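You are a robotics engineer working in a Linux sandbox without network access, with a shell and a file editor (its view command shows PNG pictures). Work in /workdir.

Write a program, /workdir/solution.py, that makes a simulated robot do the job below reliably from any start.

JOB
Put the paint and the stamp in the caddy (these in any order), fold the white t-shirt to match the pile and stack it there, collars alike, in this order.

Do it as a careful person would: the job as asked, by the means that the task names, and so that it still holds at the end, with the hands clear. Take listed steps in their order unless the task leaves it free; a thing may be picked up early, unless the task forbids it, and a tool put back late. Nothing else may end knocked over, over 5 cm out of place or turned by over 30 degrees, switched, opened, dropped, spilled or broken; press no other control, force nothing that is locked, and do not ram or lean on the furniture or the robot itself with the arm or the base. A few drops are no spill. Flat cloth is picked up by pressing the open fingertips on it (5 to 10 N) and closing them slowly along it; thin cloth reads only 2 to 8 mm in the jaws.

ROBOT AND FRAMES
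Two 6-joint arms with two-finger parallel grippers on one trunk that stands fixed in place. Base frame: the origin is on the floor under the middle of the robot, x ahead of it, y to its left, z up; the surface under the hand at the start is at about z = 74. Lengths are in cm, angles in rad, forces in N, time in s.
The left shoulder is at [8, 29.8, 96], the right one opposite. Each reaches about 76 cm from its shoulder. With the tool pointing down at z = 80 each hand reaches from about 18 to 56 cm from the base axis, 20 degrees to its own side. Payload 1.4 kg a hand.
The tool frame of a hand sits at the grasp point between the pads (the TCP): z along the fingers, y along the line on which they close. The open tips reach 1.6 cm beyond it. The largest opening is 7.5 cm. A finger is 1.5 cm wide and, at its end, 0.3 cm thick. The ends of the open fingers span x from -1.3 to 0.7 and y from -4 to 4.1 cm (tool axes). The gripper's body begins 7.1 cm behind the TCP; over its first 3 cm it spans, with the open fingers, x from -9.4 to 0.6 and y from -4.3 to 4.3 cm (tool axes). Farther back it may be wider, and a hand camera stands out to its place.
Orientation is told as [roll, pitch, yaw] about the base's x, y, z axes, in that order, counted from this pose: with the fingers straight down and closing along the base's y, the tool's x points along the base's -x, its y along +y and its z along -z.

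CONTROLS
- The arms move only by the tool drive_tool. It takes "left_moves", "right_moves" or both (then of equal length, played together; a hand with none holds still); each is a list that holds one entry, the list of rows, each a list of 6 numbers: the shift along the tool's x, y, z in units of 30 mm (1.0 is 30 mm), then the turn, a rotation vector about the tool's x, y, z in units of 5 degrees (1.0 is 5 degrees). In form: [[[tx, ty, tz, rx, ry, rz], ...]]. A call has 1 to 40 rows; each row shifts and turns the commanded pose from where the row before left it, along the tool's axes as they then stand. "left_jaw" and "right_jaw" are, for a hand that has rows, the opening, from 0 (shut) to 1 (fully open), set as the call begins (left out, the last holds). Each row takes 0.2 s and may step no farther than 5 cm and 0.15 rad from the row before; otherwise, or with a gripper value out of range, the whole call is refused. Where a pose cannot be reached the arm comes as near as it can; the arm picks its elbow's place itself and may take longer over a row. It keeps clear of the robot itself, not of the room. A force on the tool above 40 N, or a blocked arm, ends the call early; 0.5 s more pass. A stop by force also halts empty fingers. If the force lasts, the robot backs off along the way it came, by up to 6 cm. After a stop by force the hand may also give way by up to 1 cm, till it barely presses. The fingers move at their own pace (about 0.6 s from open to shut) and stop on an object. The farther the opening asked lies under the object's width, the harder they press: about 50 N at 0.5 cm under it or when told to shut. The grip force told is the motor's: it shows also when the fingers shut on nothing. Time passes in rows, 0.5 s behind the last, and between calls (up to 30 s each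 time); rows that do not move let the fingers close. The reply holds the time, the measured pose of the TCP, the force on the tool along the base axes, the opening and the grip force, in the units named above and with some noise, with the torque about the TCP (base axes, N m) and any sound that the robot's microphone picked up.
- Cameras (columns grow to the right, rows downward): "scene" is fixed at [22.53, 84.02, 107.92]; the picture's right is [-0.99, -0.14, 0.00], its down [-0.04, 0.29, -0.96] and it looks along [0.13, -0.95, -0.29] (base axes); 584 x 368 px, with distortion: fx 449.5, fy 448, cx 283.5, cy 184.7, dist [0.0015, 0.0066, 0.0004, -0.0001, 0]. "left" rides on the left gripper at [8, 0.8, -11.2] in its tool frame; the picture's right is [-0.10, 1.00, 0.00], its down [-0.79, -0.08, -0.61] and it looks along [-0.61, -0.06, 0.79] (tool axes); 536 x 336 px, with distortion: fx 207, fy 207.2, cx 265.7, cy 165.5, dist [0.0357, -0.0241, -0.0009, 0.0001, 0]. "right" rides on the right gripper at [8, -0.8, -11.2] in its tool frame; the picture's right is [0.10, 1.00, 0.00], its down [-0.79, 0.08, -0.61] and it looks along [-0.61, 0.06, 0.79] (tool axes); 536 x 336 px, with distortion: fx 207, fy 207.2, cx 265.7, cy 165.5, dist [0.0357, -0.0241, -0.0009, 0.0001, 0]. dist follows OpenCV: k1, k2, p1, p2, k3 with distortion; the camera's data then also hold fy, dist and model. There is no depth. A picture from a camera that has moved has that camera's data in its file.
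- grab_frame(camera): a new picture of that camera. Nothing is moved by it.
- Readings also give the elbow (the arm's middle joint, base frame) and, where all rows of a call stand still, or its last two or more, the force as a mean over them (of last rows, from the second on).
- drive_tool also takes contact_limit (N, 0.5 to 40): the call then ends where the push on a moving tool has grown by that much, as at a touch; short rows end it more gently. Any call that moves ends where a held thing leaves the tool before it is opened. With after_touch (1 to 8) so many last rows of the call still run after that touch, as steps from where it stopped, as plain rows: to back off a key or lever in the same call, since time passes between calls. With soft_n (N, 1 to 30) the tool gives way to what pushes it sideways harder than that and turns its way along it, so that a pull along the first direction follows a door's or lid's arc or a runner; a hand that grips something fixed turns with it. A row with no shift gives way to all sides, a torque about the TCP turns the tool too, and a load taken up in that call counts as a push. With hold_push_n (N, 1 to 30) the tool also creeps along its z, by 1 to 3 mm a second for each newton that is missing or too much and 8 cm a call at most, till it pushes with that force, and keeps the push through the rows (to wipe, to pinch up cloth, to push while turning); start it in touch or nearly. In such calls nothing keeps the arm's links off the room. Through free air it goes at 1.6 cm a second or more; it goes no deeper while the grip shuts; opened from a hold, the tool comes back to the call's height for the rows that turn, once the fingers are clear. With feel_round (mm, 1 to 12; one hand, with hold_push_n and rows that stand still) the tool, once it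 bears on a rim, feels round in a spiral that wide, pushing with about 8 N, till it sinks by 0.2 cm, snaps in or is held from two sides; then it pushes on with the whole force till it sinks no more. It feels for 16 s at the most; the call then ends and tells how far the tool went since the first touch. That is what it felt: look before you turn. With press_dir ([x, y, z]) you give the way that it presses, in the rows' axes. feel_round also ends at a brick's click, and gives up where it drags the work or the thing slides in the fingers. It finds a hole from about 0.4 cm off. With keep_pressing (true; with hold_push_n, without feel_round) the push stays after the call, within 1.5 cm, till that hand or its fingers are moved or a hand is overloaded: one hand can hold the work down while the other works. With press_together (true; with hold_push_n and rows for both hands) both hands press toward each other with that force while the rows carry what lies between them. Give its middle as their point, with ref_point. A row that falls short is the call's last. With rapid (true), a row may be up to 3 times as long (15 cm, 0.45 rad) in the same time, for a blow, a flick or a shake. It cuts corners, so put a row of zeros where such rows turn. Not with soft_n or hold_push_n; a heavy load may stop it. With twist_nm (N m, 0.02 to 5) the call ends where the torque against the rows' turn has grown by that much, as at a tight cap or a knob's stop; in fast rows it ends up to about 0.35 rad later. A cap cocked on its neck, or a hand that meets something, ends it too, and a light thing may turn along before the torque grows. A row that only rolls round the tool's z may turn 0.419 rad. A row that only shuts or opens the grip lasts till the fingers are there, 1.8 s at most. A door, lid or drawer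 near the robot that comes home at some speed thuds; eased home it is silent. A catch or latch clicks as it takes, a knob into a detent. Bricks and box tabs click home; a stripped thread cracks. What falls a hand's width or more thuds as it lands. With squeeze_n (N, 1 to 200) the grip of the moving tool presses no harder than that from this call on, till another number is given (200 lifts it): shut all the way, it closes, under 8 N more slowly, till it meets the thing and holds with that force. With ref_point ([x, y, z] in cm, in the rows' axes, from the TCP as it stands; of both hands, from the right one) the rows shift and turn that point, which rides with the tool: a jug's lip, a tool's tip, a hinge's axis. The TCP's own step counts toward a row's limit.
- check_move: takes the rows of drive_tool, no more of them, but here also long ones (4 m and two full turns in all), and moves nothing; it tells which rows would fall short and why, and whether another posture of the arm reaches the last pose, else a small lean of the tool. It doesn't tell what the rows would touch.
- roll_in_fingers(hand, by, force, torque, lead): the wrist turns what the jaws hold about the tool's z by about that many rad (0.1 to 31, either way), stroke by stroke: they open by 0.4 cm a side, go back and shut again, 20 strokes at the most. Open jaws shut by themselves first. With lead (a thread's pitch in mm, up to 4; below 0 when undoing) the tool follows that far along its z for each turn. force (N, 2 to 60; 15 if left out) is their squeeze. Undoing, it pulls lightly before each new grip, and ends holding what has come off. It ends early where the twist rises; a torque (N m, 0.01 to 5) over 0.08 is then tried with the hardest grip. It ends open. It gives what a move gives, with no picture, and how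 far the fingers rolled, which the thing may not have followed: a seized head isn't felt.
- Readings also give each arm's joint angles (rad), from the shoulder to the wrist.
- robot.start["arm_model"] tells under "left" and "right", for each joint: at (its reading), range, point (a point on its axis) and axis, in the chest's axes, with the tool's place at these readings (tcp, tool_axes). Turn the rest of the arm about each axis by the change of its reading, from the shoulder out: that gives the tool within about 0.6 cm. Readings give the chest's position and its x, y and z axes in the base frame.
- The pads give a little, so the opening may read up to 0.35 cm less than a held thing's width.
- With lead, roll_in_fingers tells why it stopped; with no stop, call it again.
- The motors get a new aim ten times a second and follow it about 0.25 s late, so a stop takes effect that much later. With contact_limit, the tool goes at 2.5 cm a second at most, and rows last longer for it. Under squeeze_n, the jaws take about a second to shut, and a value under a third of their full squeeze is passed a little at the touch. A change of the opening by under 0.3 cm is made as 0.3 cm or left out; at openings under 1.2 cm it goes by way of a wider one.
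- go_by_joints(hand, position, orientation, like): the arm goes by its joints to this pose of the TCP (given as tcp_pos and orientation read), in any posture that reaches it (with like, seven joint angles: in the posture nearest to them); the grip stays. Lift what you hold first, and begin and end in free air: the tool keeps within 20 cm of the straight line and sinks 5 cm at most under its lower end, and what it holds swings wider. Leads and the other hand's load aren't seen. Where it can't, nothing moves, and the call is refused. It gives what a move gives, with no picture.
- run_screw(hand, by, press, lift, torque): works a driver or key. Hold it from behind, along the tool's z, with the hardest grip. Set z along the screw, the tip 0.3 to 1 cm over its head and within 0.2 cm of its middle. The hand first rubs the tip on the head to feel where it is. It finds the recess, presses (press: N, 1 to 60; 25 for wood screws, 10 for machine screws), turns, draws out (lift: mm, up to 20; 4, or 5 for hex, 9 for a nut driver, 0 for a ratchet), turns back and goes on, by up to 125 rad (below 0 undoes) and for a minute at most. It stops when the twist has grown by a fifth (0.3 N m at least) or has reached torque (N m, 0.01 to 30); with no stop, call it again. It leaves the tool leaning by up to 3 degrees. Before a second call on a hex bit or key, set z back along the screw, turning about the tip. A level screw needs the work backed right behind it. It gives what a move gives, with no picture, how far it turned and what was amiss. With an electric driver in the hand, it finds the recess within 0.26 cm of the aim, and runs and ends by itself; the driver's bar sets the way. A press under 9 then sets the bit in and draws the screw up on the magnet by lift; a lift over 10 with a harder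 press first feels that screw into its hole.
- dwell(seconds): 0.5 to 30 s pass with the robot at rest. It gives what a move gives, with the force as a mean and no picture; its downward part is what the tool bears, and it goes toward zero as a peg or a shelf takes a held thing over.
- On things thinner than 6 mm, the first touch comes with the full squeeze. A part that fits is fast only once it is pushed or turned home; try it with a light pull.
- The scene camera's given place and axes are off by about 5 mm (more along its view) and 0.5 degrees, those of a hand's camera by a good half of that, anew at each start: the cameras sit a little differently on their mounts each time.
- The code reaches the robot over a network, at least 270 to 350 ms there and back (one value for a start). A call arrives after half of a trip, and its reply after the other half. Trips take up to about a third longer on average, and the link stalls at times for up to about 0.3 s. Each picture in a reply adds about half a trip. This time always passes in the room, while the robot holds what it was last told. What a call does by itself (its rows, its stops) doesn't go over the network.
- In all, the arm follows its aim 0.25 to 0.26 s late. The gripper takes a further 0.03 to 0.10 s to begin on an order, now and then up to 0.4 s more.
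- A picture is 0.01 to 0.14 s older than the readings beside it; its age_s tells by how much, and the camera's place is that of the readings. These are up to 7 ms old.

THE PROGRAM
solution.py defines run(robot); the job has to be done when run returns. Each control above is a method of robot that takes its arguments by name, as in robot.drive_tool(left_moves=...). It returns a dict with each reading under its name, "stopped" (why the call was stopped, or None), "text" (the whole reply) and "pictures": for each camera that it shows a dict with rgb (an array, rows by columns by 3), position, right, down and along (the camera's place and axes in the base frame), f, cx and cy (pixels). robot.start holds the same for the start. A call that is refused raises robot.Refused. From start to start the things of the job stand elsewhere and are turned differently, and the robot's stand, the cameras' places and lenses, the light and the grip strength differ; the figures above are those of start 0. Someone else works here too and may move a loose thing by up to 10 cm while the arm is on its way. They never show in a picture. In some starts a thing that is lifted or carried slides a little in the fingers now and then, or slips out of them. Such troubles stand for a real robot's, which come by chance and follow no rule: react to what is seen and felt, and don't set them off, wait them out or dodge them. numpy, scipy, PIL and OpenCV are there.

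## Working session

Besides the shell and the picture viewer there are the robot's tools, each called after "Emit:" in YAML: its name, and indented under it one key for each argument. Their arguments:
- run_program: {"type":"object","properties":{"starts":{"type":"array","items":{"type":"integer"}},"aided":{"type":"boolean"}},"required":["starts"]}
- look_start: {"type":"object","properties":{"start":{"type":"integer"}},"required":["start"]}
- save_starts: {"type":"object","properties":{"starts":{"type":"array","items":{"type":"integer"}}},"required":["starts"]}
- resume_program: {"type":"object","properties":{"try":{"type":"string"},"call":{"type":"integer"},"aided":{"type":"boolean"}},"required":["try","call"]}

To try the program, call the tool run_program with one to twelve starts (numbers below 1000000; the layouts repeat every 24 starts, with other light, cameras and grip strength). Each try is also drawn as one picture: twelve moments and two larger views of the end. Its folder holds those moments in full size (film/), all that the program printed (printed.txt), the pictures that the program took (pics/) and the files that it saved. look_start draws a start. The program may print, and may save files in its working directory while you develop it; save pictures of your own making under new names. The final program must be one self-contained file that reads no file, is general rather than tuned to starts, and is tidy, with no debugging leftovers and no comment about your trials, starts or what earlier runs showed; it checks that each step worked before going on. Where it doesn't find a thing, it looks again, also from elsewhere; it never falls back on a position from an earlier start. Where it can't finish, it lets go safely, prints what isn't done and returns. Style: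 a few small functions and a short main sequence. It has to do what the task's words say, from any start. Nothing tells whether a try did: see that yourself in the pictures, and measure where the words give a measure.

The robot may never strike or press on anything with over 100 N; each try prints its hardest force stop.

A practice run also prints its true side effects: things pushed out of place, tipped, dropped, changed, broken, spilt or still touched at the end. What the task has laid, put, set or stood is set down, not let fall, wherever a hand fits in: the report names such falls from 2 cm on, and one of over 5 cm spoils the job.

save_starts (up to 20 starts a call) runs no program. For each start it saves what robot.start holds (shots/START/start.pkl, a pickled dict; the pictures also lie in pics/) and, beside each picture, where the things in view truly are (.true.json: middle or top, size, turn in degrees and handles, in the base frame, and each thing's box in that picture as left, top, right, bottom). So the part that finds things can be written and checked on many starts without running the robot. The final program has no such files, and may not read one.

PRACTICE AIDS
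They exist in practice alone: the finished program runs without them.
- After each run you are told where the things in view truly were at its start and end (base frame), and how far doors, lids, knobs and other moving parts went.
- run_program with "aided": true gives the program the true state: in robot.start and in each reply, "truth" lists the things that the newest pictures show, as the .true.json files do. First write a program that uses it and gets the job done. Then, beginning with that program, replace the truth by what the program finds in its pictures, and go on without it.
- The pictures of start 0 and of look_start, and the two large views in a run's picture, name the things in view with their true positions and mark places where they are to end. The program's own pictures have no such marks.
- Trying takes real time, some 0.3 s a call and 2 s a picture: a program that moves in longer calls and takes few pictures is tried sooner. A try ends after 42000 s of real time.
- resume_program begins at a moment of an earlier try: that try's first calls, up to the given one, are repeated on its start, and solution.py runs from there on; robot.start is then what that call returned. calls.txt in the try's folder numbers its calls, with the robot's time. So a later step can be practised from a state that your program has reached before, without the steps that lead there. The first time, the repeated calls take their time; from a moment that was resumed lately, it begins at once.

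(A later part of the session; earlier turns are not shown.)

```bash
cd /workdir/dev; cat p7_cloth.py p9_plan.py
```

```text
# ---------------------------------------------------------------- handling cloth

STIFFNESS = np.array([9000.0, 9000.0, 3000.0])


def tips_at(xy, height, R):
    """The pose that has the lowest point of the shut fingertips at a height over a place."""
    return at(xy, height + 0.8 * abs(R[2, 0])) - R @ [-0.3, 0, TIP], R


def tips(rig, hand):
    p, R = rig.pose(hand)
    return p + R @ [-0.3, 0, TIP] - (TABLE + 0.8 * abs(R[2, 0])) * UP


def ground(rig, xy):
    """The height of what lies under a place: the pile or the table."""
    return PILE.height * (np.abs(rig.things[PILE].site.local(xy)) < [11.3, 9.3]).all()


def pressed(hand, pose, force):
    """The aim at which the soft joints push straight down with a force at a read pose."""
    q = joints(hand, *pose)[0]
    links, R = chain(hand, q)
    levers = (pose[0] - links[:3])[:, :2] @ way(q[0])
    bent, bent_axes = chain(hand, q + np.r_[0, force * levers / STIFFNESS, 0, 0])
    return pose[0] + bent[-1] - links[-1], bent_axes @ R.T @ pose[1]


def pinch_options(rig, hand, xy, yaw, leeway):
    """Cost and pose of pinches with level fingertips at a yaw or, less gladly, its opposite, give or take a leeway."""
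    options = []
    for off, back in product(np.linspace(-leeway, leeway, 1 + 2 * int(leeway / 0.24)), (0, np.pi)):
        twist = abs(wrap(yaw + back + off - azimuth(hand, xy)))
        options += [(0.01 * twist + 0.04 * (back + abs(off) + abs(tilt - 0.3)),
                     tips_at(xy, ground(rig, xy) + 2, attitude(yaw + back + off, tilt)))
                    for tilt in np.arange(-0.48, 0.85, 0.12) if twist < 2.2]
    return options


def plan_corners(rig, corners):
    """For each hand's corner (place, heading) the place and tool axes of the best pinch; and the room that they leave."""
    poses, room = choose(rig, {h: pinch_options(rig, h, xy, easier_yaw(h, xy, xy, yaw, 0)[0], 1.0)
                               for h, (xy, yaw) in corners.items()}, 4.0)
    return {h: (xy, poses[h][1]) for h, (xy, yaw) in corners.items()}, room


def plan_line(rig, places, goals, yaw):
    """The same for a line with a place for each hand, with the wrists set for carrying it to goals."""
    turned = bearing_of(goals) - bearing_of(places)
    poses, room = choose(rig, {h: pinch_options(rig, h, xy, easier_yaw(h, xy, goals[h], yaw, turned)[0], 0.3)
                               for h, xy in places.items()}, 4.5)
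    return {h: (xy, poses[h][1]) for h, xy in places.items()}, room


def bearing_of(places):
    """The heading of the line from the right hand's place to the left one's, counted from straight across."""
    line = places["left"] - places["right"]
    return np.arctan2(-line[..., 0], line[..., 1])


def easier_yaw(hand, start, end, yaw, turned):
    """Of a yaw and its opposite, the one that twists a wrist less on a way along which it is turned; and how much."""
    change = turned - azimuth(hand, end) + azimuth(hand, start)
    midway = wrap(2 * (yaw - azimuth(hand, start)) + change) / 2
    return azimuth(hand, start) + midway - change / 2, abs(midway) + abs(change) / 2


def expect(rig, places, within):
    for hand, place in places.items():
        if np.linalg.norm(tips(rig, hand) - place) > within:
            raise Missed(f"the {hand} hand fell short")


def press_on(rig, spots, width, force=6.0):
    """Set open fingertips down; spots hold a place and tool axes for each hand."""
    def poses(height):
        return {h: tips_at(xy, ground(rig, xy) + height, R) for h, (xy, R) in spots.items()}

    idle = {h: parked(h) for h in HANDS if h not in spots and not holding(rig, h)}
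    rig.travel(poses(3.5) | idle, jaws={h: width for h in spots})
    expect(rig, {h: [*xy, ground(rig, xy) + 3.5] for h, (xy, R) in spots.items()}, 2.5)
    rig.move({h: [pose] for h, pose in poses(2).items()}, step=2.5)
    touch = {h: rig.as_read(h, pose) for h, pose in poses(0).items()}
    rig.drive({h: [between(rig.aim[h], p, 0.5), p] + [pressed(h, p, force * k / 3) for k in (1, 2, 3)]
               for h, p in touch.items()}, pressing=True)


def pinch(rig, spots, width=3.5):
    """Press open fingertips on cloth, shut them and lift a little; a hand that comes up empty presses again, harder."""
    for force in (6.0, 9.0):
        press_on(rig, spots, width, force)
        rig.grip({h: 0 for h in spots}, rows=1)
        rig.move({h: [tips_at(xy, ground(rig, xy) + 2.5, R)] for h, (xy, R) in spots.items()}, step=1.2,
                 jaws={h: 0 for h in spots})
        spots = {h: spot for h, spot in spots.items() if not holding(rig, h)}
        if not spots:
            return
    raise Missed("a pinch is empty")


def holding(rig, hand):
    return 0.05 < rig.opening(hand) < 2.0


def span(rig):
    return np.linalg.norm(tips(rig, "left") - tips(rig, "right"))


def twist_of(hand, pose):
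    """How far a tool is turned about its own axis from its arm's heading."""
    across = perp(way(azimuth(hand, pose[0]))) @ (pose[1] @ DOWN)[:2]
    return float(np.arctan2(across[0], across[1]))


def carrying_options(hand, point, twist, lean):
    """Cost and pose of ways to have the fingertips at a point (x, y, height), leaning outward as wished."""
    bearing = azimuth(hand, point)
    return [(0.03 * abs(tilt - lean) + 0.15 * abs(roll),
             tips_at(point, point[2], turn(np.r_[way(bearing), 0] * roll) @ attitude(bearing + twist, tilt, bearing)))
            for tilt in np.arange(-0.6, 1.9, 0.1) for roll in (0, -0.3, 0.3)]


def sweep(rig, paths, yaws=None, lean=0.3, step=3.5, within=5.0, **options):
    """Carry what the hands hold along paths of (x, y, height), in step, turning them to some yaws on the way."""
    paths = {h: np.vstack([tips(rig, h), path]) for h, path in paths.items()}
    lengths = np.max([np.linalg.norm(np.diff(path, axis=0), axis=1) for path in paths.values()], 0)
    marks = np.r_[0, np.cumsum(lengths)]
    first = {h: twist_of(h, rig.pose(h)) for h in paths}
    last = {h: np.clip(wrap(yaws[h] - azimuth(h, paths[h][-1])) if yaws else first[h], -1.8, 1.8) for h in paths}
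    stops = []
    for s in np.concatenate([np.linspace(a, b, 2 + int((b - a) / 12))[1:] for a, b in zip(marks, marks[1:])]):
        poses, room = choose(rig, {h: carrying_options(h, [np.interp(s, marks, c) for c in path.T],
                                                       first[h] + s / marks[-1] * (last[h] - first[h]), lean)
                                   for h, path in paths.items()}, 2.0)
        stops.append(poses)
        if room < 0.03: log('   stop', room, len(poses) > 1 and apart(poses), *[p[0] for p in poses.values()]) #DEV
    rig.move({h: [poses[h] for poses in stops] for h in paths}, step=step, swing=0.14, **options)
    expect(rig, {h: path[-1] for h, path in paths.items()}, within)
    if not all(holding(rig, h) for h in paths):
        raise Missed("the cloth has slipped out")


def lay(rig, site, half, path, yaws=None, **options):
    """Carry the line of cloth between the hands till it lies across a site, and along a path of (ahead, height) there."""
    now = {h: tips(rig, h) for h in HANDS}
    first, turned = bearing_of(now), bearing_of(site.ends(0, half)) - bearing_of(now)
    start, goal = (now["left"] + now["right"]) / 2, np.r_[site(path[0][0], 0), path[0][1]]
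    stops = []
    for share in np.linspace(0, 1, 2 + int(max(abs(turned) / 0.4, np.linalg.norm(goal - start) / 15)))[1:]:
        middle = start + [share, share, share ** 0.5 if goal[2] > start[2] else share] * (goal - start)
        width = span(rig) / 2 + share ** 0.5 * (abs(half) - span(rig) / 2)
        stops.append((Site(middle[:2], first + share * turned).ends(0, width), middle[2]))
    stops += [(site.ends(ahead, half), height) for ahead, height in path[1:]]
    yaws = yaws or {h: twist_of(h, rig.pose(h)) + azimuth(h, now[h]) + turned for h in HANDS}
    sweep(rig, {h: [(*places[h], height) for places, height in stops] for h in HANDS}, yaws, pressing=True, **options)


def let_go(rig, hands, width=3.5):
    rig.grip({h: width for h in hands}, rows=1, squeeze_n=200)
    rig.move({h: [rig.raised(h, rig.pose(h), min(rig.pose(h)[0][2] + rise, TABLE + 50)) for rise in (2, 8)] for h in hands})


# ---------------------------------------------------------------- choosing where to work

def off_shelf(xy):
    x, y = xy[..., 0] - 16, abs(xy[..., 1]) - 43.5
    return np.hypot(np.maximum(x, 0), np.maximum(y, 0)) + np.minimum(np.maximum(x, y), 0)


class Space:
    """By how many cm places on the table are free, or within the reach of a hand."""

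    def __init__(self, rig, without=(), also=()):
        self.grid, self.inside = rig.table.grid, rig.table.inside
        posts = [p for name, p in rig.obstacles.items() if name not in without] + [thing.posts() for thing in also]
        posts = np.vstack([np.zeros(4)] + posts)
        distance, nearest = cKDTree(posts[:, :2]).query(self.grid.xy)
        self.clear = self.grid.distance(distance - posts[nearest, 2] < 2) + 2
        self.open = np.minimum.reduce([self.inside, self.clear - 1, off_shelf(self.grid.xy) - 2])

    def free(self, xy):
        return self.grid.value(self.open + 30, xy) - 30

    def reach(self, hand, xy, height=0.0, yaw=None):
        """For fingertips at a height; a pinch whose yaw is set can't lean as far outward."""
        radius, farthest = np.linalg.norm(xy - BASE[hand][:2], axis=-1), np.interp(height, [0, 8, 23, 45, 60], [64, 72, 74, 71, 61])
        if yaw is not None:
            farthest = np.minimum(farthest, 55 + 18 * abs(np.cos(yaw - azimuth(hand, xy))))
        margins = [farthest - radius, radius - 18, 2 * (off_shelf(xy) - 8)]
        return np.minimum.reduce(margins + [self.grid.value(self.clear, xy) - 5] * (height < 12))

    def both(self, places, height=0.0, yaw=None):
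        """For both hands at once, whose arms, seen from above, have to stay apart."""
        left, right = ([BASE[h][:2] + share * (places[h] - BASE[h][:2]) for share in (0.4, 0.6, 0.8, 1)] for h in HANDS)
        return np.min([np.linalg.norm(a - b, axis=-1) - 8 for a in left for b in right]
                      + [20 * (2.0 - abs(bearing_of(places)))] + [self.reach(h, places[h], height, yaw) for h in HANDS], 0)

    def ranked(self, margins, angles=np.arange(36) * np.pi / 18, cost=lambda sites: 0, count=1):
        """The sites that leave the widest margins, and how tight each is."""
        x, y, angle = np.meshgrid(np.arange(10, 78, 2.0), np.arange(-74, 62, 2.0), angles)
        sites = Site(np.column_stack([x.ravel(), y.ravel()]), angle.ravel())
        tight = tightness(margins(sites)).sum(0) + cost(sites)
        order = np.argsort(tight)[:count]
        return sites[order], tight[order]

    def best(self, *arguments, **options):
        sites, tight = self.ranked(*arguments, **options)
        return sites[0], tight[0]


def tightness(margins):
    """Near 0 for a wide margin, over 1 for one that is missing."""
    return np.exp(-np.clip(margins, -60, 60) / 2.5)


def route(space, thing, goal):
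    """A thing at seven places on its way to a goal; the way keeps clear of everything else, with a bend at the fourth."""
    stops, posts = np.vstack([goal.xy, space.grid.xy[::4, ::4].reshape(-1, 2)]), thing.posts()
    costs = 0.02 * np.linalg.norm(stops - goal.xy, axis=1)
    for end in (thing.xy, goal.xy):
        places = end + np.linspace(0, 1, 9)[:, None, None] * (stops - end)
        overlap = (posts[:, 2] - space.free(places[..., None, :] + posts[:, :2] - thing.xy)).max(-1)
        costs = costs + np.linalg.norm(stops - end, axis=1) * (1 + 0.5 * np.maximum(overlap, 0).mean(0))
    bend = stops[np.argmin(costs)]
    places = np.vstack([np.linspace(thing.xy, bend, 4), np.linspace(bend, goal.xy, 4)[1:]])
    gone = np.cumsum(np.r_[0, np.linalg.norm(np.diff(places, axis=0), axis=1) + 1e-6])
    return [Thing(thing.kind, [*xy, thing.yaw + s / gone[-1] * wrap(goal.yaw - thing.yaw)]) for xy, s in zip(places, gone)]


TRAIL = 36.0


def trail_site(rig, hand):
    """Where one hand can draw the hanging shirt out along the table, and the other pinch its tail."""
    space, picker = Space(rig), other(hand)
    return space.best(lambda s: [space.reach(hand, s(0, 0), 56), space.reach(hand, s(TRAIL, 0), 20)]
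                      + [space.both({hand: s(TRAIL, 0), picker: s(a, 0)}, 20) - 6 for a in (4, 12)]
                      + [space.reach(picker, s(a, 0)) - 3 for a in (2, 12)]
                      + [space.free(s(a, b)) for a, b in ((-3, 0), (10, 10), (10, -10), (TRAIL, 8), (TRAIL, -8))])[0]


class Drape:
    """A way to lay cloth out behind the line between the hands.

    Its outline is given as (ahead, half width), the next pinches as (ahead, aside) for both hands, all from that line;
    of pinches that are a choice, one will do.  A side is 1 if the left hand is on the left of the way that the hands go, else -1.
    """

    def __init__(self, width, outline, pinches=(), choice=False, yaw=None, path=None, widest=58):
        self.width, self.widest, self.length = width, widest, -outline[0][0]
        self.pinches, self.choice, self.yaw = pinches, choice, yaw
        self.path = path or [(-self.length - 6, self.length + 4), (4 - self.length, self.length - 6), (-5, 3), (0, 1)]
        self.rows = [[(a, b) for b in np.linspace(-1, 1, 7) * np.interp(a, *np.transpose(outline))]
                     for a in np.linspace(-self.length, 3, 6)]

    def covers(self, site):
        return [site(*point) for row in self.rows for point in row]

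    def margins(self, space, s, side):
        yaw, start = None if self.yaw is None else s.angle + self.yaw, [(self.path[0][0], b) for b in (-12, -4, 4, 12)]
        pinches = [space.both({h: s(a, side * b) for h, (a, b) in zip(HANDS, pair)}, 0, yaw) for pair in self.pinches]
        return ([space.both(s.ends(a, side * self.width / 2), height) for a, height in (self.path[0], (0, 0))]
                + [np.min([space.free(s(*point)) for point in row], 0) for row in self.rows + [start]]
                + ([np.max(pinches, 0), np.maximum(np.min(pinches, 0), -3)] if self.choice else pinches))

    def place(self, space, cost=lambda sites, side: 0, sides=(1, -1)):
        """The best site, how tight it is, and the side."""
        return min(((*space.best(lambda s: self.margins(space, s, side), cost=lambda s: cost(s, side)), side) for side in sides),
                   key=lambda option: option[1])


BY_DIAGONAL = Drape(49, [(-31, 13), (-15, 20), (0, 26)], [((0, 25), (-30, -12)), ((-30, 12), (0, -25))])
BY_SLEEVES = Drape(46, [(-34, 16), (-20, 16), (-9, 21), (0, 24)], [((-12, 14), (-12, -14))], yaw=np.pi / 2)
BY_HEM = Drape(29, [(-42, 8), (-36, 23), (-28, 22), (-14, 16), (0, 16)], [((-19, 14), (-19, -14))], yaw=np.pi / 2)
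# By a hem corner and the sleeve above it, for each hand that may hold the sleeve.
BY_SIDE = {h: Drape(36, [(-38, 15), (-30, 20), (0, 20)], list(permutations([(0, 17 * k), (-38, 11 * k)])), choice=True)
           for h, k in zip(HANDS, (1, -1))}
# Slack, so that each hand can reach the corner that the other one held.
TO_SWAP = Drape(37, [(-24, 15), (0, 20)], [((0, -18), (0, 18))], path=[(-20, 38), (-22, 20), (-5, 3), (0, 1)], widest=38)
# A steep landing would tuck the hem under.
BY_MIDDLE = Drape(29, [(-21, 16), (-12, 22), (-3, 20), (0, 17)], path=[(-31.5, 23.5), (-23.5, 18), (-6, 3.5), (0, 1)])

# The last fold: the hands hold the halved shirt along a line beside its middle, and go (outward, height) over the pile.
FOLD_LINE = 8.0
ZIGZAG = [(2.0, 33), (-19.5, 10), (-11.5, 8), (-4, 3), (0, 1)]


class Stacking:
    """How the shirt gets on the pile: on which side it is held (1: its left), and which hand has the collar end (1: left)."""

    def __init__(self, side, collar):
        self.side, self.collar, self.half = side, collar, -10.0 * side * collar

    def rim(self, pile):
        """The frame, facing outward, of the line on the pile at which the hands end."""
        return Site(pile(0.3, 6.7 * self.side), pile.angle + self.side * np.pi / 2)

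    def line(self, crease):
        """The places of the hands on a shirt that was halved at a site."""
        return {h: crease(-11 - 10 * k * self.collar, -FOLD_LINE * self.side) for h, k in zip(HANDS, (1, -1))}

    def piles(self, space, home):
        """Places near its home at which both hands get over the pile, and how tight they are."""
        def margins(s):
            return ([space.both(self.rim(s).ends(a, self.half), PILE.height + z) for a, z in (ZIGZAG[0], ZIGZAG[1], ZIGZAG[-1])]
                    + [space.free(s(a, b)) + 1 for a in (-11, 11) for b in (-9, 9)] + [space.reach("right", s.origin) - 4])

        return space.ranked(margins, [home.yaw], lambda s: 0.1 * np.linalg.norm(s.origin - home.xy, axis=1), 120)

    def creases(self, space, side, angle, pile):
        """The same for halving a shirt whose collar points at an angle, so that the hands can take it on to the pile."""
        def margins(s):
            line, goals = self.line(s), self.rim(pile).ends(0, self.half)
            twists = [easier_yaw(h, line[h], goals[h], s.angle + np.pi / 2, bearing_of(goals) - bearing_of(line))[1] for h in HANDS]
            return BY_MIDDLE.margins(space, s, side) + [space.both(line, 0, s.angle + np.pi / 2), 10 * (2.3 - np.maximum(*twists))]

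        return space.ranked(margins, cost=lambda s: sum(wrap(s.angle + np.pi - a) ** 2 for a in (angle, pile.angle)), count=1500)

    def place(self, rig, side, angle):
        """Choose both, so that the pile doesn't meet the halved shirt on its way; return how tight that is."""
        home = rig.things[PILE]
        piles, for_pile = self.piles(Space(rig, without=["pile"]), home)
        creases, for_shirt = self.creases(Space(rig), -side, angle, piles[0])
        cloth = home.site.local(np.array(BY_MIDDLE.covers(creases)))
        gaps = [np.min([np.maximum(abs(cloth[..., 0] - a) - 11.5, abs(cloth[..., 1] - b) - 9.5) for a, b in (goal, 0.7 * goal)], (0, 1))
                for goal in home.site.local(piles.origin)]
        tight = for_pile[:, None] + for_shirt + 2 * tightness(gaps)
        i, j = np.unravel_index(np.argmin(tight), tight.shape)
        self.pile, self.crease = Thing(PILE, [*piles.origin[i], home.yaw]), creases[j]
        self.dev = np.round([for_pile[i], for_shirt[j], gaps[i][j], i, j], 1) #DEV
        return tight[i, j]


def plan_opening(rig):
    """Where to lay the shirt by its sleeves, with its collar about as on the pile; how tight that is, and the side."""
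    return BY_SLEEVES.place(Space(rig), lambda s, side: wrap(s.angle - rig.things[PILE].yaw) ** 2)


def plan_drape(rig, drape, bearing=None):
    """The same for any drape: the open shirt lies alike by its hem and its sleeves, the rest with little turning of the hands."""
    if drape not in (BY_SLEEVES, BY_HEM):
        return drape.place(Space(rig), lambda s, side: 0 if bearing is None else 0.3 * (bearing_of(s.ends(0, side)) - bearing) ** 2)
    cuffs, tight, side = plan_opening(rig)
    if drape is BY_SLEEVES:
        return cuffs, tight, side
    return drape.place(Space(rig), lambda s, side: wrap(s.angle + np.pi - cuffs.angle) ** 2, [-side])


def plan_stacking(rig, side, angle):
    """The best way to the pile for a shirt that was laid open with a side and its collar at an angle; how tight it is."""
    plans = [Stacking(*signs) for signs in product((1, -1), repeat=2)]
    return min(((plan, plan.place(rig, side, angle)) for plan in plans), key=lambda option: option[1])


def workplace(rig):
    """How tight the whole folding is as things stand, and the places on the table that it takes up."""
    cuffs, for_opening, side = plan_opening(rig)
    plan, for_stacking = plan_stacking(rig, side, cuffs.angle)
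    tight, used = for_opening + for_stacking, BY_SLEEVES.covers(cuffs) + BY_MIDDLE.covers(plan.crease)
    used += [post[:2] for pile in route(Space(rig, without=["pile"]), rig.things[PILE], plan.pile) for post in pile.posts()]
    rig.dev2 = [cuffs, side, plan, for_opening] #DEV
    for drape, weight in ((BY_DIAGONAL, 1), (TO_SWAP, 1), (BY_HEM, 0.5), (BY_SIDE["left"], 0.2), (BY_SIDE["right"], 0.2)):
        site, more, _ = plan_drape(rig, drape)
        tight, used = tight + weight * more, used + drape.covers(site)
        rig.dev2 += [site, more] #DEV
    return tight, used
```

```bash
cd /workdir/dev; cat p8_shirt.py pa_move.py pc_main.py x1_util.py e_full.py devtools.py
```

```text
# ---------------------------------------------------------------- seeing the shirt

class Sight:
    """The shirt from above."""

    def __init__(self, rig, views, near, height=0.5):
        self.views, self.grid = views, Grid(np.array(near[:2]) - 42, np.array(near[:2]) + 42, 0.25)
        self.hues, self.seen = from_above(views, self.grid, height)
        self.on_table = rig.table.grid.value(rig.table.inside, self.grid.xy) > 0.3
        cloth = white(self.hues) & (self.seen > 0) & self.on_table
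        plain = largest(self.grid.closed(self.grid.opened(cloth, 0.5), 0.75))
        dotted = self.grid.opened(self.grid.closed(cloth & convex(plain), 1.25), 1.0)
        self.mask = ndimage.binary_fill_holes(largest(plain | dotted))
        self.cells = self.grid.xy[self.mask]
        self.area = len(self.cells) * self.grid.cell ** 2
        self.middle = self.cells.mean(0) if self.area else np.array(near[:2])

    def blind_spot(self):
        """The middle of the largest patch on or beside the shirt that no picture shows well."""
        blind = (self.grid.distance(self.mask) < 2) & (self.seen < 0.011) & self.on_table & (self.grid.xy[..., 0] > 18)
        blind = largest(blind)
        return self.grid.xy[blind].mean(0) if blind.sum() * self.grid.cell ** 2 > 3 else None

    def hull(self):
        return cv2.approxPolyDP(cv2.convexHull(self.cells.astype(np.float32)), 1.8, True)[:, 0].astype(float)

    def corner(self, direction, inset=1.9):
        """Where to pinch the corner that sticks out farthest in a direction, and the heading in which it points."""
        if not self.area:
            raise Missed("no cloth where it was expected")
        far = self.cells @ direction
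        tip = self.cells[(far > far.max() - 0.3) & (np.linalg.norm(self.cells - self.cells[np.argmax(far)], axis=1) < 3)].mean(0)
        outward = unit(tip - self.cells[np.linalg.norm(self.cells - tip, axis=1) < 4.5].mean(0))
        return tip - inset * outward, heading(outward)

    def sharpness(self, xy, radius=5.0):
        """The share of the surroundings of a place that isn't cloth."""
        return 1 - (np.linalg.norm(self.cells - xy, axis=1) < radius).sum() * (self.grid.cell / radius) ** 2 / np.pi

    def emblem(self):
        """The middle of the print on the chest; None if it doesn't show."""
        spots = printed(self.grid, self.hues, self.mask)
        return spots.mean(0) if len(spots) * self.grid.cell ** 2 > 5 else None

    def extent(self, site, aside):
        """From where to where ahead the shirt reaches, along a line that runs to the side of a site."""
        ahead, beside = site.local(self.cells).T
        ahead = ahead[abs(beside - aside) < 0.6]
        return (ahead.min(), ahead.max()) if len(ahead) else (0.0, 0.0)

    def sides(self, site, levels):
        """The same across a site, at some distances ahead."""
        return np.array([self.extent(Site(site.origin, site.angle + np.pi / 2), -ahead) for ahead in levels])


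def see_shirt(rig, near, height=0.5):
    """Take pictures until the whole shirt has been seen."""
    views, spot = [], near
    for twist in (0.0, 0.0, 0.7, -0.7, 0.0, 1.2, -1.2):
        hand = nearer(spot)
        pose = vantage(rig, hand, spot, 36, twist)
        if pose is not None:
            rig.travel({hand: pose, other(hand): parked(other(hand))}, jaws={hand: 7.5})
            views.append(rig.look(hand))
        sight = Sight(rig, views, near, height)
        spot = sight.blind_spot()
        if spot is None:
            break
    return sight


def find_shirt(rig):
    """See the shirt where it was left, or else look for it all over the table."""
    for _ in range(3):
        near, sight = rig.shirt, see_shirt(rig, rig.shirt)
        rig.shirt = sight.middle if sight.area > 120 else largest_white(rig, tour(rig)).mean(0)
        if sight.area > 120 and np.linalg.norm(sight.middle - near) < 16:
            return sight
    raise Failed("the shirt was not found")


def largest_white(rig, views):
    """The places of the table that the largest white thing covers."""
    grid = rig.table.grid
    hues, seen = from_above(views, grid, 2)
    cells = grid.xy[largest(grid.opened(white(hues) & (seen > 0) & (rig.table.inside > 1), 1.5))]
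    if not len(cells):
        raise Failed("the shirt was not found")
    return cells


def body_of(sight):
    """The likeliest frame at the middle of the hem that faces the collar, and its flaw: under 1 if the shirt lies open."""
    hull, levels, found = sight.hull(), np.arange(7, 20, 2.0), [(None, np.inf)]
    for site in [Site((a + b) / 2, heading(perp(b - a))) for a, b in zip(hull, np.roll(hull, -1, 0)) if np.linalg.norm(b - a) > 16]:
        for _ in range(3):
            site = Site(site(np.median([sight.extent(site, b)[0] for b in range(-9, 10, 3)]), 0), site.angle)
            slope, offset = np.polyfit(levels, sight.sides(site, levels).mean(1), 1)
            site = Site(site(0, offset), site.angle + np.arctan(slope))
        widths, sleeves = np.diff(sight.sides(site, levels)), np.abs(sight.sides(site, range(22, 44))).max(0)
        hems, tops = np.transpose([sight.extent(site, b) for b in (-8, -4, 0, 4, 8)])
        found.append((site, max(np.abs(widths - 31).max() / 2.5, np.ptp(hems) / 2.5, (31.5 - tops.min()) / 2.5, (20 - sleeves.min()) / 3)))
    return min(found, key=lambda option: option[1])


def loose_corners(sight):
    """For a shirt that lies folded once: the corner that is likely a sleeve, the apex, and 1 if the first is the left one
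    as seen from the hem, else -1.  None for a heap."""
    hull = sight.hull()
    a, b = max(zip(hull, np.roll(hull, -1, 0)), key=lambda side: np.linalg.norm(side[1] - side[0]))
    base = Site((a + b) / 2, heading(perp(b - a)))
    tops, ends = ({side: sight.corner(unit(side * base.aside + lead * base.ahead)) for side in (1, -1)} for lead in (1.7, 0.25))
    hem = max(ends, key=lambda side: base.local(tops[side][0])[0] + 10 * sight.sharpness(ends[side][0], 14))
    if np.linalg.norm(b - a) > 34 and base.local(tops[hem][0])[0] > 14 and np.linalg.norm(tops[hem][0] - ends[-hem][0]) > 20:
        return ends[-hem], tops[hem], -hem
    return None


# ---------------------------------------------------------------- moving the caddy and the pile aside, and back

LOAD = ("caddy", "stamp", "paint")


def parking(rig):
    """A place to which one hand can slide the caddy out of the way of the folding; where it stands, if that is as good."""
    caddy, space = rig.things[CADDY], Space(rig, without=LOAD)
    options = [(workplace(rig)[0] - 1, caddy)]
    with rig.ignoring(*LOAD):
        tight, used = workplace(rig)
    for hand in HANDS:
        site, more = space.best(lambda s: [cKDTree(used).query(s.origin)[0] - 13, space.free(s.origin) - 7, space.reach(hand, s.origin) - 6],
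                                [0.0], lambda s: 0.03 * np.linalg.norm(s.origin - caddy.xy, axis=1))
        goal = Thing(CADDY, [*site.origin, caddy.yaw + azimuth(hand, site.origin) - azimuth(hand, caddy.xy)])
        with rig.minding(rig.heap, 6):
            options.append((tight + more + 200 * max(0.02 - plan_caddy(rig, goal)[0], 0), goal))
    log('parking', [(round(t, 1), c.xy) for t, c in options]) #DEV
    return min(options, key=lambda option: option[0])[1]


def plan_slide(rig, thing, goal, holds, height, width, moving):
    """The room, the hand and the poses of the best way to slide a thing to a goal, by one of some holds (ahead, aside, yaw)."""
    way_there, plans = route(Space(rig, without=moving), thing, goal), []
    for hand, (ahead, aside, yaw), tilt in product(HANDS, holds, np.arange(-0.1, 0.85, 0.1)):
        poses = [tips_at(t.site(ahead, aside), height, attitude(t.yaw + yaw, tilt)) for t in way_there]
        with rig.ignoring(*moving):
            room = min(rig.room(hand, pose, width) for pose in poses[1:] + [(p + 3 * UP, R) for p, R in poses[::6]])
        with rig.ignoring(thing.kind.name):
            room_at_start = rig.room(hand, poses[0], width)
        effort = 0.02 * (abs(tilt - 0.2) + abs(twist_of(hand, poses[3])) + 0.3 * abs(ahead))
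        plans.append((3 * min(room, 0.1) + min(room_at_start, 0.05) - effort, room, hand, poses))
    log('plan_slide', *[(round(p[0], 2), round(p[1], 2), p[2], p[3][0][0], p[3][0][1][:, 2], p[3][3][0], p[3][-1][0]) for p in [max(plans, key=lambda plan: plan[0])]]) #DEV
    return max(plans, key=lambda plan: plan[0])[1:]


def plan_caddy(rig, goal):
    return plan_slide(rig, rig.things[CADDY], goal, list(product((-1.5, 0, 1.5), (-4.15, 4.15), (0, np.pi))), 1.8, 2.6, LOAD)


def slide_caddy(rig, goal):
    """Take the caddy by the middle of a long wall and slide it, till it stands at a goal."""
    for _ in range(5):
        if rig.things[CADDY].near(goal, 2.5, 0.25):
            return
        _, hand, poses = plan_caddy(rig, goal)
        p, R = poses[0]
        above = rig.raised(hand, poses[0], p[2] + 10)
        rig.travel({hand: above, other(hand): parked(other(hand))}, jaws={hand: 2.6})
        rig.settle({hand: above})
        if rig.move({hand: [(p + 3 * UP, R), (p, R)]}, step=1.5):
            rig.grip({hand: 0}, rows=4, squeeze_n=15)
            if holding(rig, hand):
                rig.move({hand: [(q + 0.2 * UP, Q) for q, Q in poses[1:]]}, step=1.5, swing=0.06)
        rig.grip({hand: 2.6}, squeeze_n=200)
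        p, R = rig.pose(hand)
        rig.move({hand: [rig.raised(hand, (p, R), p[2] + rise) for rise in (4, 11)]}, step=2)
        see_caddy(rig, goal)
    if not rig.things[CADDY].near(goal, 4.0, 0.4):
        raise Failed("the caddy could not be moved")


def see_caddy(rig, expected):
    """Find the caddy, whose ends look alike, and what is in it."""
    caddy = locate(rig, CADDY, expected.xy)
    rig.note(Thing(CADDY, [*caddy.xy, expected.yaw + wrap(2 * (caddy.yaw - expected.yaw)) / 2]))
    for kind in (STAMP, PAINT):
        locate(rig, kind, caddy.xy)


def drag_pile(rig, goal):
    """Press on the bare pile ahead of its middle and draw it along, till it lies at a goal; tell whether it does."""
    for _ in range(3):
        pile = rig.things[PILE]
        if pile.near(goal, 3.0, np.pi):
            return True
        toward = unit(route(Space(rig, without=["pile"]), pile, goal)[3].xy - pile.xy)
        lead, beyond = pile.site.local(pile.xy + 3.5 * toward), Thing(PILE, [*(goal.xy + 2.2 * unit(goal.xy - pile.xy)), pile.yaw])
        _, hand, poses = plan_slide(rig, pile, beyond, [(*lead, k * np.pi / 6) for k in range(12)], PILE.height, 0.0, ["pile"])
        press_on(rig, {hand: (pile.site(*lead), poses[0][1])}, 0.0)
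        rows = [between(a, b, share) for a, b in zip(poses, poses[1:]) for share in np.linspace(0, 1, 1 + rows_for(a, b, 1.3, 0.1))[1:]]
        rig.drive({hand: [pressed(hand, rig.as_read(hand, pose), 6.0) for pose in rows]}, pressing=True)
        rig.aim[hand] = rig.read(hand)
        let_go(rig, [hand], 0.0)
        see_again(rig, Thing(PILE, [*goal.xy, pile.yaw]))
    return rig.things[PILE].near(goal, 5.0, np.pi)


def strokes(stack, shift, turned):
    """Pushes on the sides of the stack that help to shift and turn it: the side's frame, where to touch it and the stroke."""
    for k in range(4):
        side, (depth, width) = Site(stack.xy, stack.yaw + k * np.pi / 2), (11.0, 9.0)[::(-1) ** k]
        slant = np.clip(wrap(heading(shift) - side.angle), -0.45, 0.45)
        length = min(shift @ way(side.angle + slant), 8.0)
        if length > 0.7:
            lever = np.clip(80 * turned / length, -5, 5)
            aside = np.clip(-(lever + depth * np.sin(slant)) / np.cos(slant), 3.5 - width, width - 3.5)
            yield side, side(-depth, aside), length * way(side.angle + slant)


def push_stack(rig, stack, shift, turned):
    """One push with shut fingertips low on the stack's side, the fingers leaning away from it; returns the stroke."""
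    plans = []
    for side, touch, stroke in strokes(stack, shift, turned):
        for hand, askew, lean in product(HANDS, np.linspace(-1.6, 1.6, 9), (0.3, 0.15, 0.0)):
            R = attitude(side.angle + np.pi + askew, lean + 0.3 * abs(np.sin(askew)), side.angle)
            poses = [tips_at(xy, 0.8, R) for xy in (touch - 4.2 * side.ahead, touch - 1.5 * side.ahead, touch + stroke - 1.0 * side.ahead)]
            with rig.ignoring("pile"):
                room = min(rig.room(hand, pose, 0.0) for pose in poses[::2])
            gain = 1 - np.linalg.norm(shift - stroke) / np.linalg.norm(shift)
            plans.append((gain + 20 * min(room, 0.03) + min(room, 0.1) + 0.3 * lean - 0.02 * abs(askew), hand, poses, stroke))
    _, hand, (start, touch, end), stroke = max(plans, key=lambda plan: plan[0])
    log('push', round(_, 2), hand, touch[0], touch[1][:, 2], 'stroke', stroke, 'shift', shift, 'turn', round(turned, 2)) #DEV
    rig.travel({hand: rig.raised(hand, start, TABLE + 13), other(hand): parked(other(hand))}, jaws={hand: 0})
    rig.move({hand: [start]}, step=2.5)
    rig.settle({hand: start}, 0.4)
    rig.move({hand: [touch, end]}, step=1.3)
    back = end[0] + start[0] - touch[0], end[1]
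    rig.move({hand: [back, rig.raised(hand, back, TABLE + 13)]})
    return stroke


def see_again(rig, expected):
    """Find the pile near where it should have got to; it hasn't turned by as much as an eighth."""
    for twists in ((-0.6, 0.6), (-1.3, 0, 1.3)):
        found = find(look_at(rig, expected.xy, twists), expected.kind, rig.table, expected)
        log('see_again', found and (found.xy, round(np.degrees(found.yaw)), found.misfit), 'TRUE', [(t['centre'], t['yaw'] + 90) for t in rig.robot.truth or [] if 'yellow' in t['name']]) #DEV
        if found and found.misfit < (1.5 if found.kind is STACK else 0.8):
            return rig.note(Thing(found.kind, [*found.xy, expected.yaw + wrap(4 * (found.yaw - expected.yaw)) / 4]))
    found = locate(rig, expected.kind)
    return rig.note(Thing(found.kind, [*found.xy, expected.yaw + wrap(4 * (found.yaw - expected.yaw)) / 4]))


def resting_place(home):
    """The pile's old place, or one so near it that it will do, at which the shirt on it stays off the robot's shelf."""
    def cost(place):
        room = off_shelf(Thing(STACK, [*home.xy, home.yaw] + place).posts()[:, :2]).min() - 2.6
        return np.linalg.norm(place[:2]) + 10 * abs(place[2]) - 5 * min(room, 0)

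    places = [np.r_[r * way(a), yaw] for r in np.arange(0, 3.7, 0.6) for a in np.arange(0, 6.2, 0.3) for yaw in (-0.2, 0, 0.2)]
    return Thing(STACK, [*home.xy, home.yaw] + min(places, key=cost))


def push_home(rig, home):
    """Push the pile, with the shirt on it, back to where it lay."""
    pile, rest, space = rig.things[PILE], resting_place(home), Space(rig, without=["pile"])
    stack = see_again(rig, Thing(STACK, [*pile.xy, pile.yaw]))
    goal = Thing(STACK, [*(rest.xy + stack.xy - pile.xy), rest.yaw + stack.yaw - pile.yaw])
    for _ in range(24):
        if stack.near(goal, min(4.6 - np.linalg.norm(rest.xy - home.xy), 2.5), 0.28):
            return
        bend = route(space, stack, goal)[3].xy
        shift = (bend if np.linalg.norm(bend - stack.xy) > 3 else goal.xy) - stack.xy
        stroke = push_stack(rig, stack, shift, wrap(goal.yaw - stack.yaw))
        stack = see_again(rig, Thing(STACK, [*(stack.xy + stroke), stack.yaw]))
    raise Failed("the pile is not back in its place")


# ---------------------------------------------------------------- the job

def put_away(rig):
    with rig.minding(rig.heap, 6):
        stow(rig)


def make_room(rig):
    goal = parking(rig)
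    with rig.minding(rig.heap, 6):
        slide_caddy(rig, goal)


def return_pile(rig, home):
    if not rig.things[PILE].near(home, 3.0, 0.25):
        (push_home if ground(rig, rig.shirt) else drag_pile)(rig, home)


def return_caddy(rig, home):
    see_caddy(rig, rig.things[CADDY])
    slide_caddy(rig, home)
    stow(rig)


def done(rig, step, *arguments):
    """Take a step; if it can't be done, say so and let go safely."""
    try:
        step(rig, *arguments)
        return True
    except (Failed, Missed, rig.robot.Refused) as trouble:
        print(f"Not done ({step.__name__}): {trouble}")
        put_down(rig)
        return False


def run(robot):
    robot = Spy(robot) #DEV
    rig = Rig(robot)
    robot.rig = rig #DEV
    if done(rig, take_stock) and done(rig, put_away):
        pile, caddy = rig.things[PILE], rig.things[CADDY]
        rig.homes = pile, caddy; save('stowed', (rig, [], None)) #DEV
        done(rig, make_room)
        done(rig, fold_and_stack, pile)
        done(rig, return_pile, pile)
        done(rig, return_caddy, caddy)
    else:
        print("Not done: the shirt is not folded")
    rig.travel({h: parked(h) for h in HANDS}, jaws={h: 7.5 for h in HANDS})

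def draw(rig,sh,name,spots=()):
    g=sh.grid; im=gridlines(show(sh.hues,sh.seen),g); t=rig.robot.shirt()
    if t:
        for k,p in enumerate(t['own_corners']+[t['neck']]): cv2.putText(im,'hHsSn'[k],np.array(topx(g,p))+[-3,3],0,.35,(255,0,0))
        log('TRUTH',name,t['own_corners'],t['neck'],t['lies_open'],t['top_z'],'area',sh.area,{k:v for k,v in t.items() if k not in('name','centre','corners','top_z','own_corners','lies_open','neck','box')})
    for xy,yaw in spots: cv2.line(im,topx(g,xy+1.75*perp(way(yaw))),topx(g,xy-1.75*perp(way(yaw))),(0,0,255),1)
    cv2.imwrite(name+'.png',im); save(name,(rig,sh.views,t)); return t
def named(t): return {k:np.array(p[:2]) for k,p in zip('hHsSn',t['own_corners']+[t['neck']])}
def resumed(robot,path):
    robot=Spy(robot); rig,views,t=load('/workdir/runs/'+path+'.pkl',robot); robot.rig=rig; robot.last=t
    rig.now=robot.start; rig.aim={h:rig.read(h) for h in HANDS}
    if not hasattr(rig,'mounts'): rig.mounts={'left':np.array([8,.8,-11.2]),'right':np.array([8,-.8,-11.2])}
    return rig,views,t
def queue():
    import json
    q=json.load(open('/workdir/dev/queue.json'))
    if 'dry' not in _os.getcwd(): json.dump(q[1:],open('/workdir/dev/queue.json','w'))
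    log('PARAMS',q[0]); return q[0]
def film(rig):
    snap(rig,'scene',f's{rig.robot.n}'); t=rig.robot.shirt(); log('FILM',t and (t['own_corners'],t['neck'],t['top_z']))

def in_time(rig,need=0):
    if _time.time()-rig.robot.t0+need>LIMIT: raise Failed('out of wall time')
LIMIT=10500

_run=run
def run(robot):
    try: _run(robot)
    except Exception as e:
        import traceback; log(traceback.format_exc()); print('CRASH',repr(e)[:100])


# ---- development only
import time as _time, pickle as _pickle, builtins as _b, os as _os
np.set_printoptions(precision=2, suppress=True, linewidth=200)
def log(*a):
    with open('log.txt','a') as f: _b.print(*a,file=f)
class Spy:
    def __init__(s,robot):
        s._r=robot; s.start=robot.start; s.Refused=robot.Refused; s.n=0; s.t0=_time.time(); s.truth=robot.start.get('truth'); s.rig=None; s.tag=''; s.piles=[]; s.last=None
    def __getattr__(s,name):
        def f(**kw):
            r=getattr(s._r,name)(**kw); s.n+=1
            if r.get('truth'):
                s.truth=r['truth']; s.piles=[t for t in s.truth if 'yellow' in t['name'] and t['centre'][2]>76] or s.piles; s.last=next((t for t in s.truth if t['name'].startswith('white')),s.last)
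            if 'left_tcp_pos' in r:
                hs=[h for h in HANDS if h+'_moves' in kw] or HANDS
                extra=[l[:170] for l in r['text'].split('\n') if not l.startswith(('left_','right_','t:','chest','left joints','right joints'))]
                def P(h):
                    R=Rotation.from_euler('xyz',r[h+'_orientation']).as_matrix()@DOWN
                    return corrected(h,(np.array(r[h+'_tcp_pos']),R),s.rig.error[h])[0] if s.rig else 0
                import inspect
                who='/'.join(fr.function for fr in inspect.stack(0)[1:7][::-1] if fr.function not in('drive','run','<module>','f','_run_code','_run_module_as_main'))
                log(f"#{s.n} t={r['t']} w={_time.time()-s.t0:.0f} {who[-40:]}",*[f"| {h[0]} {P(h)} F{r[h+'_force']} o{r[h+'_opening']} g{r[h+'_gripper_force']}" for h in hs],*extra)
            return r
        return f
    def shirt(s):
        return s.last
def _strip(o):
    import copy
    return o
def save(name,obj):
    class P(_pickle.Pickler):
        def persistent_id(s,o):
            return 'robot' if isinstance(o,Spy) else 'K'+next(k for k in('PAINT','STAMP','CADDY','PILE','STACK') if globals()[k] is o) if isinstance(o,Kind) else None
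        def reducer_override(s,o):
            if type(o).__module__==Rig.__module__ and not isinstance(o,type) and hasattr(o,'__dict__') and type(o).__name__ in globals():
                d=dict(o.__dict__)
                if isinstance(o,View):
                    for k in('shade','rgb','clear','known_hues'): d.pop(k)
                if isinstance(o,Rig): d['now']={k:v for k,v in d['now'].items() if k!='pictures'}; d.pop('dev',None)
                if isinstance(o,Grid): d['shape']=d.pop('xy').shape[:2]
                if isinstance(o,Table): d['inside']=d['inside'].astype('f2')
                return (dict,(),None,None,iter(list(d.items())+[('__cls__',type(o).__name__)]))
            return NotImplemented
    try:
        with open(name+'.pkl','wb') as f: P(f).dump(obj)
    except Exception as e: log('SAVE FAILED',name,repr(e)[:200])
def load(path,robot=None):
    class U(_pickle.Unpickler):
        def persistent_load(s,pid): return robot if pid=='robot' else globals()[pid[1:]]
    memo={}; views=[]
    def fix(o):
        if id(o) in memo: return memo[id(o)]
        if isinstance(o,dict) and '__cls__' in o:
            c=globals()[o['__cls__']]; n=c.__new__(c); memo[id(o)]=n
            n.__dict__.update({k:fix(v) for k,v in o.items() if k!='__cls__'})
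            if c is View: views.append(n)
            if c is Grid and 'shape' in o: n.xy=n.low+n.cell*np.stack(np.meshgrid(*map(np.arange,n.shape),indexing='ij'),-1)
            if c is Table: n.inside=n.inside.astype(float)
            return n
        if isinstance(o,dict): return {k:fix(v) for k,v in o.items()}
        if isinstance(o,(list,tuple)): return type(o)(fix(v) for v in o)
        return o
    raw=U(open(path,'rb')).load(); out=fix(raw)
    for v in views:
        rgb=np.asarray(v.lens['rgb'],np.float32)+4; v.shade=np.log(rgb.mean(2)); v.rgb=cv2.GaussianBlur(rgb,(0,0),0.8); v.clear=v.unhidden(); v.known_hues=None
    return out
def show(hues,seen=None):
    """hue raster -> BGR picture with x up, y left"""
    r,b,l=np.moveaxis(hues,-1,0); c=np.stack([b+0.1,0*r,r+0.36],-1); c=np.exp(c-c.max(-1,keepdims=True)+l[...,None]+5.2)
    im=np.clip(c*1.15,0,255).astype('u1')
    if seen is not None: im[seen<=0]=0
    return np.ascontiguousarray(im[::-1,::-1])
def topx(grid,xy):
    i,j=(np.asarray(xy)[:2]-grid.low)/grid.cell; H,W=grid.xy.shape[:2]
    return int(round(W-1-j)),int(round(H-1-i))
def gridlines(im,grid,step=10):
    hi=grid.xy[-1,-1]
    for x in np.arange(np.ceil(grid.low[0]/step)*step,hi[0],step):
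        for y in np.arange(np.ceil(grid.low[1]/step)*step,hi[1],step):
            cv2.circle(im,topx(grid,(x,y)),1,(0,0,0),-1)
        cv2.putText(im,f'{x:.0f}',(0,topx(grid,(x,0))[1]+4),0,.35,(0,255,0))
    for y in np.arange(np.ceil(grid.low[1]/step)*step,hi[1],step): cv2.putText(im,f'{y:.0f}',(topx(grid,(0,y))[0]-8,im.shape[0]-3),0,.35,(0,255,0))
    return im
def snap(rig,cam,name):
    cv2.imwrite(name+'.png',rig.robot.grab_frame(camera=cam)['pictures'][cam]['rgb'][:,:,::-1])

_look=Rig.look
def _look2(rig,hand):
    v=_look(rig,hand); _os.makedirs('v',exist_ok=True); save(f'v/{rig.robot.n:03d}',v); return v
Rig.look=_look2
```

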